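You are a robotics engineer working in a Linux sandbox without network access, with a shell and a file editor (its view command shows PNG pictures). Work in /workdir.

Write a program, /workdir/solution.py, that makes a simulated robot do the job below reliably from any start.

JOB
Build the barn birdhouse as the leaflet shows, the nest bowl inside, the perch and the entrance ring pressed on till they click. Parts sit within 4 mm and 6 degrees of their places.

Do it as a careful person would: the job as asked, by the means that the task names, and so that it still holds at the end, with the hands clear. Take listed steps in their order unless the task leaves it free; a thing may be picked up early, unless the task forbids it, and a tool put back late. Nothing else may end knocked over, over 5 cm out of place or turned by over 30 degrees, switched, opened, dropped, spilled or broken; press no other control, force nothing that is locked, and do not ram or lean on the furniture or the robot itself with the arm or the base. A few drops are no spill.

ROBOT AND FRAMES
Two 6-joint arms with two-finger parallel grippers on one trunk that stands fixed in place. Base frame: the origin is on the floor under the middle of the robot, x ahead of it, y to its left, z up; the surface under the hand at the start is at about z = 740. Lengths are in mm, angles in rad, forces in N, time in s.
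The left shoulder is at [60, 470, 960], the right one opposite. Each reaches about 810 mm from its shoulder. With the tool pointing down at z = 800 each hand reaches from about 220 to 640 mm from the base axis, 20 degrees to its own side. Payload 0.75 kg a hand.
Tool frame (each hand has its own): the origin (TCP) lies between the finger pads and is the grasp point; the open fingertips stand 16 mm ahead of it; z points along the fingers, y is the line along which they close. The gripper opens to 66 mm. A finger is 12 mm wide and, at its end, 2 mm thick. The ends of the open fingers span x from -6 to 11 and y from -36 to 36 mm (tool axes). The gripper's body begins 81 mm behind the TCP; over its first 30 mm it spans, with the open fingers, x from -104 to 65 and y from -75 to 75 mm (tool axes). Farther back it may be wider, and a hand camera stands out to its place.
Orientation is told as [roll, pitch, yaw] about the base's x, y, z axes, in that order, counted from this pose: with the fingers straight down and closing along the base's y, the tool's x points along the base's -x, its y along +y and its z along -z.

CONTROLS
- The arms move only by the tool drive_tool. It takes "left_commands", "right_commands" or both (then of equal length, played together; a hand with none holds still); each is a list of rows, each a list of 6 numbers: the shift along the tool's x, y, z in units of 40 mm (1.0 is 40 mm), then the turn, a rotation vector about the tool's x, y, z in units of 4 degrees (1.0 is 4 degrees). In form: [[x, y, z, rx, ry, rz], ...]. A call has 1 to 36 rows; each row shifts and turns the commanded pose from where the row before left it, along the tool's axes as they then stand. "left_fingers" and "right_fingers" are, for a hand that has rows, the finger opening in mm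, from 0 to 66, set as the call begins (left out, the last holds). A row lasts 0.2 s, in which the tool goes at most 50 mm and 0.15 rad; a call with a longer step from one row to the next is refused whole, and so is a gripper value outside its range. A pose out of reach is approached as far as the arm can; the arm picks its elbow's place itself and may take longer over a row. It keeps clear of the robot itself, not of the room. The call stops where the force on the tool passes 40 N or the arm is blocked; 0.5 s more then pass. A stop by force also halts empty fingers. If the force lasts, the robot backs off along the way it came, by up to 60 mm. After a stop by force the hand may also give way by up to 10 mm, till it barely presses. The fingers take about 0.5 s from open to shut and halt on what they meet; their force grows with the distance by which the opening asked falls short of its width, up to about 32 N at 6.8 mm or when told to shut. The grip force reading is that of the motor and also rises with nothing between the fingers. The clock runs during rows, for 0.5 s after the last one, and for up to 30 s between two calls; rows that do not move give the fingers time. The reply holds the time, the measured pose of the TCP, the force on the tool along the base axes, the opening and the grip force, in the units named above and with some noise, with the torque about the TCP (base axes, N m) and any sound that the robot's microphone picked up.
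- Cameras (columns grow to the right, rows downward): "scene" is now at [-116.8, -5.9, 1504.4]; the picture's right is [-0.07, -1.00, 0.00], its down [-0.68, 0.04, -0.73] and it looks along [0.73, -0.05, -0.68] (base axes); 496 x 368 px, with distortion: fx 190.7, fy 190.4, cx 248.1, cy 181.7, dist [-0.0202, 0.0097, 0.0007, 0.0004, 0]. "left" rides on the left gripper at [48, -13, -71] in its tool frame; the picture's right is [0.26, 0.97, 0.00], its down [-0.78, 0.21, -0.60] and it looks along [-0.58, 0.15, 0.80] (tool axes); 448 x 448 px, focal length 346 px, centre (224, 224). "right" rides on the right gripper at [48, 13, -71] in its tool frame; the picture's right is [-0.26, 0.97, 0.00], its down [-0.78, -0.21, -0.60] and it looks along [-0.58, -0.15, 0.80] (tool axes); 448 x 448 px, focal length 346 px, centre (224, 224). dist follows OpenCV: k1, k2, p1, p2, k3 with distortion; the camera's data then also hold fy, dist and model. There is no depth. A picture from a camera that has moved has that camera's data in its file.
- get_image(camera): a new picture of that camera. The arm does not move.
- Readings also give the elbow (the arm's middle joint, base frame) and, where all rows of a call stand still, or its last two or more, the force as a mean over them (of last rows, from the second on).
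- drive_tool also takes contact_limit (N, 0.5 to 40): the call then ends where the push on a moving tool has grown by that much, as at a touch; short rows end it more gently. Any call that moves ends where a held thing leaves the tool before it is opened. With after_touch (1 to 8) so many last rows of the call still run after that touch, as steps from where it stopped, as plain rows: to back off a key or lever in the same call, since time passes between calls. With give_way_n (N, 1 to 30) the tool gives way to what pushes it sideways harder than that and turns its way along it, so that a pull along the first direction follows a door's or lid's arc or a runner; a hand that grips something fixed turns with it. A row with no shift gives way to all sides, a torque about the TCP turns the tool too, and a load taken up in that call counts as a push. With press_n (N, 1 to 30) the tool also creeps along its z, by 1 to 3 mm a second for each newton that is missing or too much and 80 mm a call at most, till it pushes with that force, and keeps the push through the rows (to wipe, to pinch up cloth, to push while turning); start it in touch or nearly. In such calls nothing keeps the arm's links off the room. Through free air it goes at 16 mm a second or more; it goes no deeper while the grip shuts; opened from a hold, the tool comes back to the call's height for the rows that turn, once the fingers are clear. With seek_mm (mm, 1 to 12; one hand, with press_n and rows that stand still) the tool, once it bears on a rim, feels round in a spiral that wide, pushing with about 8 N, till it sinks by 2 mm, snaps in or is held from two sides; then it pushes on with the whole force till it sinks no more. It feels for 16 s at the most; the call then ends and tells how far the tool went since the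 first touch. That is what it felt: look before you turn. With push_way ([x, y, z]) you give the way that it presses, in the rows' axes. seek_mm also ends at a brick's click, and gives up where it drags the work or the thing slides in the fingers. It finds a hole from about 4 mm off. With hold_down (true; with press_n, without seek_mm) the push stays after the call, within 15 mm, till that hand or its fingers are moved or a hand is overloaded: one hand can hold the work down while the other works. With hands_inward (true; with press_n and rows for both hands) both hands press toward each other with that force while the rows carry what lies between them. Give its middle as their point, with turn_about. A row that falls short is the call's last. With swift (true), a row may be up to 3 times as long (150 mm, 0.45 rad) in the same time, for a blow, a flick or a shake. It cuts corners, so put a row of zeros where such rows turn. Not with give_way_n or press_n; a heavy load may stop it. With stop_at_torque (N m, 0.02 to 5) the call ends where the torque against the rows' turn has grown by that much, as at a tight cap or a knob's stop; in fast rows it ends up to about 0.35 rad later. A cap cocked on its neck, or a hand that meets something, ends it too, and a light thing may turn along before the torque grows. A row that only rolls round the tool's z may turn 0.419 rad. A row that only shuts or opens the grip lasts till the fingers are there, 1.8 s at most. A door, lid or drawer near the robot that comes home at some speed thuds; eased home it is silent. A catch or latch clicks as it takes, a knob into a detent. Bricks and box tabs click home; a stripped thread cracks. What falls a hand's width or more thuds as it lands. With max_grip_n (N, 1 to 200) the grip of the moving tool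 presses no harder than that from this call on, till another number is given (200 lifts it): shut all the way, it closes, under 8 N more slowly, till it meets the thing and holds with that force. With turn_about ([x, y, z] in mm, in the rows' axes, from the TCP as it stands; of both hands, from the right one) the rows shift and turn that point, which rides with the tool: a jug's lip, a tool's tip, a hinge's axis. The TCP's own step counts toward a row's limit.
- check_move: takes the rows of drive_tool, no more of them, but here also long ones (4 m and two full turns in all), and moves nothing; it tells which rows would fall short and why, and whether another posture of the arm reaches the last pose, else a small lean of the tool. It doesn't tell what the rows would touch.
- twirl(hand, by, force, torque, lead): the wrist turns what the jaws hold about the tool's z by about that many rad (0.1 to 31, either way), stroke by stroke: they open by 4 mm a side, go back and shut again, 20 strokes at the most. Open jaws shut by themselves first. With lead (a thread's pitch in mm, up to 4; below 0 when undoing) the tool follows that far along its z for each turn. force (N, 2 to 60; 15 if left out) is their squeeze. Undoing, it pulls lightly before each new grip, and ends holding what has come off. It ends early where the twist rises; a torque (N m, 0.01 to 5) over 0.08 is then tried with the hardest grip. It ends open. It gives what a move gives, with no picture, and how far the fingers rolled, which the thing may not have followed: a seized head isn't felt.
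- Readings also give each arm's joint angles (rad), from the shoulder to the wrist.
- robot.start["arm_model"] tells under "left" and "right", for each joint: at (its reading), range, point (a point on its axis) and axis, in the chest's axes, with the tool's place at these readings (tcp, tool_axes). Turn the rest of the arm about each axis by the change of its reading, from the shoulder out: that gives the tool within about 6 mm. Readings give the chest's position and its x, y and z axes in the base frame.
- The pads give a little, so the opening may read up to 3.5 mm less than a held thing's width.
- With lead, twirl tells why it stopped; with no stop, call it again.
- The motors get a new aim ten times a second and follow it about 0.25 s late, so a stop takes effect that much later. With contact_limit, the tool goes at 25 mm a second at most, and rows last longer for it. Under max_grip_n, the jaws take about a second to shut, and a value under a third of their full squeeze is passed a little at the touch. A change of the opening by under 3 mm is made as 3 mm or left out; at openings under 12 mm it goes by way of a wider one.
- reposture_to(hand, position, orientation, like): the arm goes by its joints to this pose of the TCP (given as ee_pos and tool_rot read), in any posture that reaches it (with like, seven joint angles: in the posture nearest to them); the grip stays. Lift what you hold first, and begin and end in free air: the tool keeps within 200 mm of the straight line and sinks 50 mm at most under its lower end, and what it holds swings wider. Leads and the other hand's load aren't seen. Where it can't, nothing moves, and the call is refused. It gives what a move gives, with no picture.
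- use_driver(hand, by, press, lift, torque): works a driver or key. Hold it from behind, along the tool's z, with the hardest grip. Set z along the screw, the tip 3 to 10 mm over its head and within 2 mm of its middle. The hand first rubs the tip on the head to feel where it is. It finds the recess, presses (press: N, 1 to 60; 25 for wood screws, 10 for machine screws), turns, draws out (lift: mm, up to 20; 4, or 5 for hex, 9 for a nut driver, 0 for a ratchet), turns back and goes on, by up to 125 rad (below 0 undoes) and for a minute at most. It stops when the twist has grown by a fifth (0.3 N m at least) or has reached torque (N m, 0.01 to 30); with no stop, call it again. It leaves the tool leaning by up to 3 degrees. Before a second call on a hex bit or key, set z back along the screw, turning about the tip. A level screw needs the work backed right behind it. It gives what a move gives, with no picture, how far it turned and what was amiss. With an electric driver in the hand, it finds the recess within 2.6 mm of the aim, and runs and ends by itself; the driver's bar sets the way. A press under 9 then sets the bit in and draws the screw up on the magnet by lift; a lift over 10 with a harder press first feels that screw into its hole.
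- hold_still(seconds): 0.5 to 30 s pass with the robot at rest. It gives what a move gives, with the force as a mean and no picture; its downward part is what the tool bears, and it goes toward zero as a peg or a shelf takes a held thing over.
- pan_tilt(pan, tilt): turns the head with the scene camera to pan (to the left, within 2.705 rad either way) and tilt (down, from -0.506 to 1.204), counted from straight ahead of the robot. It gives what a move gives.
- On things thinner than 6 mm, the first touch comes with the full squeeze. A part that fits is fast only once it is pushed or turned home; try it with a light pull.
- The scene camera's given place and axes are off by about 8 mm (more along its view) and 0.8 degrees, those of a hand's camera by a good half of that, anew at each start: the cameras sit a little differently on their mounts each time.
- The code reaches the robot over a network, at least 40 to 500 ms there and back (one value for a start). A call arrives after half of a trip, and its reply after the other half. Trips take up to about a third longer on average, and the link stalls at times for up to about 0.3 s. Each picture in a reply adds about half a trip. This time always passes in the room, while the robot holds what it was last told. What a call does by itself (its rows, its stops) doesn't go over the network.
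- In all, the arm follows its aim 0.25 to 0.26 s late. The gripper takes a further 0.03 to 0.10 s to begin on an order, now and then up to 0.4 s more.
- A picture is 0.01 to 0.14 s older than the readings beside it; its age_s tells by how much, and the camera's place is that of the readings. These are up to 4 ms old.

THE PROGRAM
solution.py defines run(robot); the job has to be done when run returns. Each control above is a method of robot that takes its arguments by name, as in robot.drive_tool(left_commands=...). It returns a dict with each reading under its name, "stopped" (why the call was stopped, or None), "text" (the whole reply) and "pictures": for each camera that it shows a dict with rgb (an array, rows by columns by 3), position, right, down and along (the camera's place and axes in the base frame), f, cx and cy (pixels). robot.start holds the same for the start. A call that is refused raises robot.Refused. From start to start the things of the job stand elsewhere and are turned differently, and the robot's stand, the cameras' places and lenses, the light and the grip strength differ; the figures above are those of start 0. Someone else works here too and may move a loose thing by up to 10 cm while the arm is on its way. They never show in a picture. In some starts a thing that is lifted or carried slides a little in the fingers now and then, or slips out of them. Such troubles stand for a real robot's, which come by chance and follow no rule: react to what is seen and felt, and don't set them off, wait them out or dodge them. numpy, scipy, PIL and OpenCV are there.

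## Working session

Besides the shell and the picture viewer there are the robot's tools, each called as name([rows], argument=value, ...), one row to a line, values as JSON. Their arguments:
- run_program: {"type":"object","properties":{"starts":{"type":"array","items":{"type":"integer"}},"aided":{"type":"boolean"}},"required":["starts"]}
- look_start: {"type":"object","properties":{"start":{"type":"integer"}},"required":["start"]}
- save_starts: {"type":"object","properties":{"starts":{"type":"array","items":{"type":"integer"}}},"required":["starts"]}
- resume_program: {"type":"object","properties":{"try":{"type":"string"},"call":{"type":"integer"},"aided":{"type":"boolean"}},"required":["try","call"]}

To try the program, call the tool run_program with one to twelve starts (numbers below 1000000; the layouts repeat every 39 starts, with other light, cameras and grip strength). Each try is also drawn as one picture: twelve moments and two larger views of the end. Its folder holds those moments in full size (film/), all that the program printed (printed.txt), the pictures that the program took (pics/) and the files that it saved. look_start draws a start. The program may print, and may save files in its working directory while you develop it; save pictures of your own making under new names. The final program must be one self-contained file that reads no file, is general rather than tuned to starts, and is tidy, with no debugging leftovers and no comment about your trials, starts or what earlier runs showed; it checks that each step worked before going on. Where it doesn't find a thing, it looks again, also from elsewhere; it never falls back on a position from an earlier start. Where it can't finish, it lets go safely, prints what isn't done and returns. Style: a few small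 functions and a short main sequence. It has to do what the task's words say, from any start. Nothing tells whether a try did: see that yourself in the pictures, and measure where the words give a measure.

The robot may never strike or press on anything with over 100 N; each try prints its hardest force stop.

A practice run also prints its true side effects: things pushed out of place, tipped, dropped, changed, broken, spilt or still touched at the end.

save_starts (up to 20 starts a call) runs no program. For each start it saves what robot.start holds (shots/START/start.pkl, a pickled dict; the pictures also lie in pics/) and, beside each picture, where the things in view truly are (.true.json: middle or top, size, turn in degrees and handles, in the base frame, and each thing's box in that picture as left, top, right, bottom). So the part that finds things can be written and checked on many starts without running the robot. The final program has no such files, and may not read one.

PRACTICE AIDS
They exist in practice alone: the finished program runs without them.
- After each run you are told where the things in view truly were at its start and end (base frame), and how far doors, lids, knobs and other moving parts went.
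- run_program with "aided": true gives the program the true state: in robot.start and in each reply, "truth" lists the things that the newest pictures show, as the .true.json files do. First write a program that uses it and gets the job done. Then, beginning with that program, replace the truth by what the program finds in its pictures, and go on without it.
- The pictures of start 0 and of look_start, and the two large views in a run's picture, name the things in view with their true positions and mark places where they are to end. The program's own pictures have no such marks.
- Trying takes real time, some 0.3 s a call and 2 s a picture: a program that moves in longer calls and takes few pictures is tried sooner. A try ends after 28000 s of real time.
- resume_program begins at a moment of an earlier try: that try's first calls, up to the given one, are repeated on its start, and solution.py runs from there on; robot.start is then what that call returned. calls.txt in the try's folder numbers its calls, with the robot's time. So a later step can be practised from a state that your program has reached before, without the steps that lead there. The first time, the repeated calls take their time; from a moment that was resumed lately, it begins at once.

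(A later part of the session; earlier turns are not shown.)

run_program(starts=[231,195,196,198,201,205,211,228])

```text
start 231: the program ran to its end; ended at 1359 s after 551 calls; force stops 0; side effects: none; picture: runs/038_start231/film.png
truly, at the start (base frame, mm): birdhouse floor middle [566.0, -283.0, 759.0], turned 6.0 degrees; nest bowl middle [427.0, -155.0, 763.0], turned 158.0 degrees; front gable middle [626.0, -45.0, 820.0], turned -90.0 degrees; flower gable middle [631.0, 100.0, 820.0], turned -90.0 degrees; window wall middle [531.0, 97.0, 804.0], turned -90.0 degrees; roof panel middle [630.0, -480.0, 783.0], turned -178.0 degrees; window wall middle [531.0, -47.0, 804.0], turned -90.0 degrees; roof panel middle [560.0, -480.0, 783.0], turned -178.0 degrees; ridge beam middle [475.0, -8.0, 765.0], turned -165.0 degrees; wooden cupola middle [448.0, 183.0, 762.0], turned 27.0 degrees; cupola roof middle [339.0, 38.0, 758.0], turned 92.0 degrees; rooster vane middle [475.0, -426.0, 772.0], turned -90.0 degrees; entrance ring middle [334.0, -263.0, 752.0], turned 51.0 degrees; wooden perch middle [393.0, -603.0, 752.0], turned -87.0 degrees; birdhouse project board middle [500.0, -224.0, 749.0], turned -90.0 degrees
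truly, at the end (base frame, mm): birdhouse floor middle [345.0, -4.0, 759.0], turned 4.0 degrees; nest bowl middle [345.0, 7.0, 775.0], turned 45.0 degrees; front gable middle [349.0, -52.0, 833.0], turned 4.0 degrees; flower gable middle [341.0, 60.0, 833.0], turned 4.0 degrees; window wall middle [398.0, 10.0, 817.0], turned -86.0 degrees; roof panel middle [615.0, -461.0, 783.0], turned -148.0 degrees; window wall middle [291.0, 2.0, 817.0], turned -86.0 degrees; roof panel middle [545.0, -467.0, 783.0], turned -148.0 degrees; ridge beam middle [342.0, -425.0, 765.0], turned 6.0 degrees; wooden cupola middle [389.0, 193.0, 761.0], turned -36.0 degrees; cupola roof middle [387.0, -273.0, 758.0], turned -85.0 degrees; rooster vane middle [455.0, -421.0, 772.0], turned -85.0 degrees; entrance ring middle [339.0, -177.0, 752.0], turned 72.0 degrees; wooden perch middle [374.0, -72.0, 779.0], turned 175.0 degrees; birdhouse project board middle [462.0, -218.0, 749.0], turned -85.0 degrees
drops {'vane', 'bowl', 'first panel'}
bowl: the bowl is not where it was
perch: the perch is not where it was
perch: the perch is not where it was
perch: the perch is not where it was
perch: the perch is not where it was
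perch: the perch is not where it was
perch: the perch is not where it was
FAILED Lost('the perch is not where it was')

start 195: the program ran to its end; ended at 558 s after 252 calls; force stops 0; side effects: none; picture: runs/038_start195/film.png
truly, at the start (base frame, mm): birdhouse floor middle [460.0, -33.0, 759.0], turned -103.0 degrees; nest bowl middle [372.0, -174.0, 763.0], turned 97.0 degrees; front gable middle [575.0, 160.0, 820.0], turned -90.0 degrees; flower gable middle [580.0, 305.0, 820.0], turned -90.0 degrees; window wall middle [480.0, 302.0, 804.0], turned -90.0 degrees; roof panel middle [580.0, -275.0, 783.0], turned -170.0 degrees; window wall middle [480.0, 158.0, 804.0], turned -90.0 degrees; roof panel middle [510.0, -275.0, 783.0], turned -170.0 degrees; ridge beam middle [334.0, 244.0, 765.0], turned -87.0 degrees; wooden cupola middle [340.0, 365.0, 763.0], turned -139.0 degrees; cupola roof middle [284.0, 101.0, 758.0], turned 177.0 degrees; rooster vane middle [425.0, -221.0, 772.0], turned -90.0 degrees; entrance ring middle [313.0, -350.0, 752.0], turned 109.0 degrees; wooden perch middle [385.0, -387.0, 752.0], turned -8.0 degrees; birdhouse project board middle [450.0, -20.0, 749.0], turned -90.0 degrees; birdhouse leaflet middle [745.0, -21.0, 873.0], turned -88.0 degrees
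truly, at the end (base frame, mm): birdhouse floor middle [301.0, 0.0, 759.0], turned 6.0 degrees; nest bowl middle [301.0, 9.0, 775.0], turned -41.0 degrees; front gable middle [505.0, 178.0, 820.0], turned -84.0 degrees; flower gable middle [594.0, 322.0, 747.0], turned -93.0 degrees; window wall middle [354.0, 16.0, 817.0], turned -83.0 degrees; roof panel middle [559.0, -255.0, 783.0], turned -150.0 degrees; window wall middle [247.0, 4.0, 817.0], turned -83.0 degrees; roof panel middle [490.0, -262.0, 783.0], turned -150.0 degrees; ridge beam middle [293.0, 227.0, 765.0], turned -144.0 degrees; wooden cupola middle [250.0, 355.0, 763.0], turned -133.0 degrees; cupola roof middle [244.0, 144.0, 758.0], turned -174.0 degrees; rooster vane middle [399.0, -219.0, 772.0], turned -83.0 degrees; entrance ring middle [303.0, -359.0, 752.0], turned 115.0 degrees; wooden perch middle [378.0, -388.0, 753.0], turned -1.0 degrees
drops {'front gable', 'flower gable', 'vane'}
flower gable: the flower gable is not where it was
flower gable: the flower gable is out of reach
flower gable: the flower gable is out of reach
flower gable: the flower gable is out of reach
flower gable: the flower gable is out of reach
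flower gable: the flower gable is out of reach
FAILED Trouble('the flower gable is out of reach')

start 196: the program ran to its end; ended at 1477 s after 609 calls; force stops 0; side effects: none; picture: runs/038_start196/film.png
truly, at the start (base frame, mm): birdhouse floor middle [391.0, -113.0, 759.0], turned -89.0 degrees; nest bowl middle [360.0, -252.0, 763.0], turned -179.0 degrees; front gable middle [577.0, 56.0, 820.0], turned -89.0 degrees; flower gable middle [580.0, 201.0, 820.0], turned -89.0 degrees; window wall middle [480.0, 197.0, 804.0], turned -89.0 degrees; roof panel middle [586.0, -379.0, 783.0], turned -91.0 degrees; window wall middle [481.0, 53.0, 804.0], turned -89.0 degrees; roof panel middle [516.0, -380.0, 783.0], turned -91.0 degrees; ridge beam middle [345.0, 137.0, 765.0], turned -93.0 degrees; wooden cupola middle [407.0, 204.0, 763.0], turned -10.0 degrees; cupola roof middle [299.0, 193.0, 758.0], turned 134.0 degrees; rooster vane middle [430.0, -328.0, 772.0], turned -89.0 degrees; entrance ring middle [320.0, -333.0, 752.0], turned 151.0 degrees; birdhouse project board middle [453.0, -126.0, 749.0], turned -89.0 degrees
truly, at the end (base frame, mm): birdhouse floor middle [356.0, 4.0, 759.0], turned 1.0 degrees; nest bowl middle [356.0, 14.0, 775.0], turned 64.0 degrees; front gable middle [357.0, -45.0, 833.0], turned 1.0 degrees; flower gable middle [355.0, 68.0, 833.0], turned 1.0 degrees; window wall middle [410.0, 15.0, 817.0], turned -89.0 degrees; roof panel middle [565.0, -343.0, 783.0], turned -16.0 degrees; window wall middle [302.0, 13.0, 817.0], turned -89.0 degrees; roof panel middle [399.0, 14.0, 890.0], turned 1.0 degrees; ridge beam middle [356.0, 14.0, 910.0], turned -179.0 degrees; wooden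 cupola middle [407.0, 204.0, 763.0], turned -10.0 degrees; cupola roof middle [299.0, 193.0, 758.0], turned 134.0 degrees; rooster vane middle [430.0, -328.0, 772.0], turned -89.0 degrees; entrance ring middle [357.0, -50.0, 860.0], turned -179.0 degrees
drops {'hat', 'second panel', 'vane', 'first panel', 'cupola'}
first panel: the first panel is not where it was
second panel: the second panel is not where it was
second panel: the second panel is not where it was
second panel: the second panel is not where it was
second panel: the second panel is not where it was
second panel: the second panel is not where it was
second panel: the second panel is not where it was
FAILED Lost('the second panel is not where it was')

start 198: the program ran to its end; ended at 612 s after 268 calls; force stops 0; side effects: none; picture: runs/038_start198/film.png
truly, at the start (base frame, mm): birdhouse floor middle [394.0, -40.0, 759.0], turned -171.0 degrees; nest bowl middle [648.0, -60.0, 763.0], turned -109.0 degrees; front gable middle [625.0, 160.0, 820.0], turned -90.0 degrees; flower gable middle [630.0, 305.0, 820.0], turned -90.0 degrees; window wall middle [530.0, 302.0, 804.0], turned -90.0 degrees; roof panel middle [630.0, -275.0, 783.0], turned -22.0 degrees; window wall middle [530.0, 158.0, 804.0], turned -90.0 degrees; roof panel middle [560.0, -275.0, 783.0], turned -22.0 degrees; ridge beam middle [438.0, 161.0, 765.0], turned 22.0 degrees; cupola roof middle [422.0, 281.0, 758.0], turned -93.0 degrees; rooster vane middle [475.0, -222.0, 772.0], turned -90.0 degrees; entrance ring middle [481.0, -305.0, 752.0], turned -138.0 degrees; birdhouse project board middle [500.0, -20.0, 749.0], turned -90.0 degrees
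truly, at the end (base frame, mm): birdhouse floor middle [404.0, 3.0, 759.0], turned 0.0 degrees; nest bowl middle [404.0, 13.0, 775.0], turned -128.0 degrees; front gable middle [625.0, 160.0, 820.0], turned -90.0 degrees; flower gable middle [706.0, 304.0, 754.0], turned -91.0 degrees; window wall middle [458.0, 12.0, 817.0], turned 90.0 degrees; roof panel middle [630.0, -275.0, 783.0], turned -8.0 degrees; window wall middle [350.0, 13.0, 817.0], turned -90.0 degrees; roof panel middle [560.0, -275.0, 783.0], turned -8.0 degrees; ridge beam middle [420.0, 179.0, 765.0], turned 30.0 degrees; wooden cupola middle [591.0, 314.0, 763.0], turned 113.0 degrees; cupola roof middle [422.0, 281.0, 758.0], turned -93.0 degrees; rooster vane middle [475.0, -222.0, 772.0], turned -90.0 degrees; entrance ring middle [481.0, -305.0, 752.0], turned -138.0 degrees; wooden perch middle [607.0, -373.0, 752.0], turned -175.0 degrees
drops {'cupola', 'far wall', 'flower gable', 'first panel'}
far wall: the far wall is not where it was
near wall: the near wall is not where it was
flower gable: the flower gable is not where it was
FAILED Trouble('the left arm was stopped')

start 201: the program ran to its end; ended at 532 s after 242 calls; force stops 0; side effects: none; picture: runs/038_start201/film.png
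truly, at the start (base frame, mm): birdhouse floor middle [412.0, 23.0, 759.0], turned -90.0 degrees; nest bowl middle [586.0, 25.0, 763.0], turned -127.0 degrees; front gable middle [569.0, 202.0, 820.0], turned -90.0 degrees; flower gable middle [574.0, 347.0, 820.0], turned -90.0 degrees; window wall middle [474.0, 345.0, 804.0], turned -90.0 degrees; roof panel middle [571.0, -233.0, 783.0], turned -158.0 degrees; window wall middle [473.0, 201.0, 804.0], turned -90.0 degrees; roof panel middle [501.0, -233.0, 783.0], turned -158.0 degrees; ridge beam middle [362.0, 292.0, 765.0], turned 179.0 degrees; wooden cupola middle [324.0, 415.0, 763.0], turned -120.0 degrees; cupola roof middle [276.0, 5.0, 758.0], turned -28.0 degrees; rooster vane middle [416.0, -179.0, 772.0], turned -90.0 degrees; entrance ring middle [332.0, -198.0, 752.0], turned 113.0 degrees; wooden perch middle [321.0, -288.0, 752.0], turned 67.0 degrees; birdhouse project board middle [442.0, 23.0, 749.0], turned -90.0 degrees; birdhouse leaflet middle [761.0, 4.0, 873.0], turned -86.0 degrees
truly, at the end (base frame, mm): birdhouse floor middle [297.0, 1.0, 759.0], turned 7.0 degrees; nest bowl middle [297.0, 11.0, 775.0], turned 160.0 degrees; front gable middle [495.0, 220.0, 820.0], turned -84.0 degrees; flower gable middle [577.0, 336.0, 748.0], turned -100.0 degrees; window wall middle [350.0, 17.0, 817.0], turned -84.0 degrees; roof panel middle [549.0, -212.0, 783.0], turned -149.0 degrees; window wall middle [243.0, 5.0, 817.0], turned -84.0 degrees; roof panel middle [479.0, -220.0, 783.0], turned -149.0 degrees; ridge beam middle [278.0, 285.0, 765.0], turned -174.0 degrees; wooden cupola middle [227.0, 403.0, 763.0], turned -114.0 degrees; cupola roof middle [383.0, -272.0, 758.0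], turned 6.0 degrees; rooster vane middle [389.0, -176.0, 772.0], turned -83.0 degrees; entrance ring middle [308.0, -205.0, 752.0], turned 119.0 degrees; wooden perch middle [308.0, -297.0, 753.0], turned 74.0 degrees
drops {'front gable', 'flower gable', 'vane'}
flower gable: the flower gable is not where it was
flower gable: the flower gable is out of reach
flower gable: the flower gable is out of reach
flower gable: the flower gable is out of reach
flower gable: the flower gable is out of reach
flower gable: the flower gable is out of reach
FAILED Trouble('the flower gable is out of reach')

start 205: the program ran to its end; ended at 1095 s after 543 calls; force stops 0; side effects: none; picture: runs/038_start205/film.png
truly, at the start (base frame, mm): birdhouse floor middle [470.0, -20.0, 759.0], turned -90.0 degrees; nest bowl middle [390.0, -180.0, 763.0], turned -90.0 degrees; front gable middle [625.0, 160.0, 820.0], turned -90.0 degrees; flower gable middle [630.0, 305.0, 820.0], turned -90.0 degrees; window wall middle [530.0, 302.0, 804.0], turned -90.0 degrees; roof panel middle [630.0, -275.0, 783.0], turned -156.0 degrees; window wall middle [530.0, 158.0, 804.0], turned -90.0 degrees; roof panel middle [560.0, -275.0, 783.0], turned -156.0 degrees; ridge beam middle [440.0, 230.0, 765.0], turned 0.0 degrees; wooden cupola middle [493.0, 348.0, 763.0], turned 42.0 degrees; cupola roof middle [340.0, 351.0, 758.0], turned 70.0 degrees; rooster vane middle [475.0, -221.0, 772.0], turned -90.0 degrees; entrance ring middle [331.0, -261.0, 752.0], turned -116.0 degrees; wooden perch middle [510.0, -316.0, 752.0], turned -136.0 degrees; birdhouse project board middle [500.0, -20.0, 749.0], turned -90.0 degrees
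truly, at the end (base frame, mm): birdhouse floor middle [404.0, -2.0, 759.0], turned -1.0 degrees; front gable middle [403.0, -50.0, 833.0], turned -1.0 degrees; flower gable middle [405.0, 62.0, 833.0], turned -1.0 degrees; window wall middle [458.0, 7.0, 817.0], turned -91.0 degrees; roof panel middle [578.0, -278.0, 761.0], turned 2.0 degrees; window wall middle [350.0, 9.0, 817.0], turned -91.0 degrees; roof panel middle [447.0, 8.0, 890.0], turned -1.0 degrees; ridge beam middle [404.0, 7.0, 910.0], turned -1.0 degrees; wooden cupola middle [493.0, 348.0, 763.0], turned 42.0 degrees; cupola roof middle [340.0, 351.0, 758.0], turned 70.0 degrees; rooster vane middle [443.0, -226.0, 756.0], turned -83.0 degrees; entrance ring middle [403.0, -56.0, 860.0], turned 179.0 degrees; wooden perch middle [402.0, -68.0, 818.0], turned -1.0 degrees
drops {'second panel', 'vane', 'first panel', 'hat', 'cupola'}
first panel: the first panel is not where it was
first panel: the fingers missed the first panel
second panel: the second panel is not where it was
second panel: the way to the second panel is blocked
second panel: the second panel is not where it was
second panel: the way to the second panel is blocked
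second panel: the way to the second panel is blocked
second panel: the left arm does not reach that far
FAILED Trouble('the left arm does not reach that far')

start 211: the program ran to its end; ended at 690 s after 314 calls; force stops 0; side effects: none; picture: runs/038_start211/film.png
truly, at the start (base frame, mm): birdhouse floor middle [420.0, -20.0, 759.0], turned -90.0 degrees; nest bowl middle [585.0, 37.0, 763.0], turned -97.0 degrees; front gable middle [575.0, 160.0, 820.0], turned -90.0 degrees; flower gable middle [580.0, 305.0, 820.0], turned -90.0 degrees; window wall middle [480.0, 302.0, 804.0], turned -90.0 degrees; roof panel middle [580.0, -275.0, 783.0], turned -161.0 degrees; window wall middle [480.0, 158.0, 804.0], turned -90.0 degrees; roof panel middle [510.0, -275.0, 783.0], turned -161.0 degrees; ridge beam middle [446.0, 162.0, 765.0], turned -174.0 degrees; wooden cupola middle [312.0, 325.0, 763.0], turned 14.0 degrees; cupola roof middle [303.0, 222.0, 758.0], turned -147.0 degrees; rooster vane middle [425.0, -222.0, 772.0], turned -90.0 degrees; entrance ring middle [353.0, -296.0, 752.0], turned 144.0 degrees; wooden perch middle [341.0, -385.0, 752.0], turned -173.0 degrees; birdhouse project board middle [450.0, -20.0, 749.0], turned -90.0 degrees
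truly, at the end (base frame, mm): birdhouse floor middle [296.0, -2.0, 759.0], turned 8.0 degrees; nest bowl middle [295.0, 8.0, 775.0], turned -115.0 degrees; front gable middle [492.0, 178.0, 820.0], turned -82.0 degrees; flower gable middle [551.0, 315.0, 754.0], turned -89.0 degrees; window wall middle [348.0, 16.0, 817.0], turned 98.0 degrees; roof panel middle [557.0, -252.0, 783.0], turned -147.0 degrees; window wall middle [242.0, 1.0, 817.0], turned -82.0 degrees; roof panel middle [488.0, -262.0, 783.0], turned -147.0 degrees; ridge beam middle [363.0, 162.0, 765.0], turned -166.0 degrees; wooden cupola middle [209.0, 305.0, 763.0], turned 22.0 degrees; cupola roof middle [221.0, 213.0, 758.0], turned -172.0 degrees; rooster vane middle [396.0, -221.0, 772.0], turned -82.0 degrees; entrance ring middle [336.0, -304.0, 752.0], turned 152.0 degrees; wooden perch middle [335.0, -394.0, 753.0], turned -165.0 degrees
drops {'first panel', 'flower gable', 'far wall', 'cupola'}
far wall: the far wall is not where it was
flower gable: the flower gable is not where it was
flower gable: the left arm finds no free way
flower gable: the left arm finds no free way
flower gable: the left arm finds no free way
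flower gable: the left arm finds no free way
flower gable: the left arm finds no free way
FAILED Trouble('the left arm finds no free way')

start 228: the program ran to its end; ended at 1094 s after 551 calls; force stops 0; side effects: none; picture: runs/038_start228/film.png
truly, at the start (base frame, mm): birdhouse floor middle [391.0, 44.0, 759.0], turned 175.0 degrees; nest bowl middle [354.0, -109.0, 763.0], turned -12.0 degrees; front gable middle [575.0, 210.0, 820.0], turned -90.0 degrees; flower gable middle [580.0, 355.0, 820.0], turned -90.0 degrees; window wall middle [480.0, 352.0, 804.0], turned -90.0 degrees; roof panel middle [580.0, -225.0, 783.0], turned -121.0 degrees; window wall middle [480.0, 208.0, 804.0], turned -90.0 degrees; roof panel middle [510.0, -225.0, 783.0], turned -121.0 degrees; ridge beam middle [430.0, 237.0, 765.0], turned 13.0 degrees; wooden cupola middle [430.0, 349.0, 763.0], turned 127.0 degrees; cupola roof middle [286.0, 433.0, 758.0], turned 65.0 degrees; rooster vane middle [425.0, -172.0, 772.0], turned -90.0 degrees; entrance ring middle [379.0, -214.0, 752.0], turned -18.0 degrees; wooden perch middle [367.0, -326.0, 752.0], turned 71.0 degrees; birdhouse project board middle [450.0, 30.0, 749.0], turned -90.0 degrees
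truly, at the end (base frame, mm): birdhouse floor middle [355.0, 5.0, 759.0], turned 0.0 degrees; nest bowl middle [356.0, 16.0, 775.0], turned 148.0 degrees; front gable middle [356.0, -44.0, 833.0], turned 0.0 degrees; flower gable middle [355.0, 69.0, 833.0], turned -180.0 degrees; window wall middle [410.0, 15.0, 817.0], turned 90.0 degrees; roof panel middle [580.0, -225.0, 783.0], turned 7.0 degrees; window wall middle [302.0, 15.0, 817.0], turned -90.0 degrees; roof panel middle [510.0, -223.0, 789.0], turned 90.0 degrees; ridge beam middle [356.0, 14.0, 910.0], turned -180.0 degrees; wooden cupola middle [430.0, 349.0, 763.0], turned 127.0 degrees; cupola roof middle [285.0, 433.0, 757.0], turned 66.0 degrees; rooster vane middle [425.0, -171.0, 772.0], turned -90.0 degrees; entrance ring middle [356.0, -49.0, 860.0], turned 175.0 degrees; wooden perch middle [356.0, -61.0, 818.0], turned -180.0 degrees
drops {'flower gable', 'cupola', 'first panel', 'far wall'}
far wall: the far wall is not where it was
flower gable: the flower gable is not where it was
first panel: the first panel is not where it was
first panel: the right arm finds no free way
first panel: the right arm finds no free way
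first panel: the right arm finds no free way
first panel: the right arm finds no free way
first panel: the right arm finds no free way
FAILED Trouble('the right arm finds no free way')
```

```bash
cd /workdir && ls && wc -l src/*.py
```

```text
__pycache__
an13.py
an22.py
an25.py
an25b.py
bird.py
build.py
dev.py
devrun.py
dropper.py
dv.py
e1.py
e2.py
e3.py
ed.py
ev.sh
final.py
final_solution.py
gb.py
gt.py
kin.py
ld.py
lg.sh
lk.py
mem.sh
p0.txt
p1.txt
pics
plan39.py
pushes.py
refit.py
ro.sh
rp.py
runs
shapes0.py
shots
sl.py
solution.py
src
src_c10
src_c11a
src_c5
src_c6
src_c7
src_c8
src_c9
st.py
start0
t1.py
t10.py
t11.py
t12.py
t13.py
t14.py
t15.py
t16.py
t17.py
t18.py
t19.py
t2.py
t20.py
t21.py
t22.py
t23.py
t3.py
t4.py
t5.py
t6.py
t7.py
t8.py
t9.py
tab.py
tab2.py
tr.py
tries.py
tune.py
up.py
v
vis0.py
whole.py
wrapper.py
    87 src/s1_geometry.py
   233 src/s2_shapes.py
   227 src/s3_vision.py
    73 src/s4_kinematics.py
   148 src/s5_world.py
   222 src/s6_arm.py
   202 src/s7_eyes.py
   308 src/s8_plan.py
   142 src/s9_scout.py
   607 src/sa_build.py
    15 src/sb_main.py
  2264 total
```

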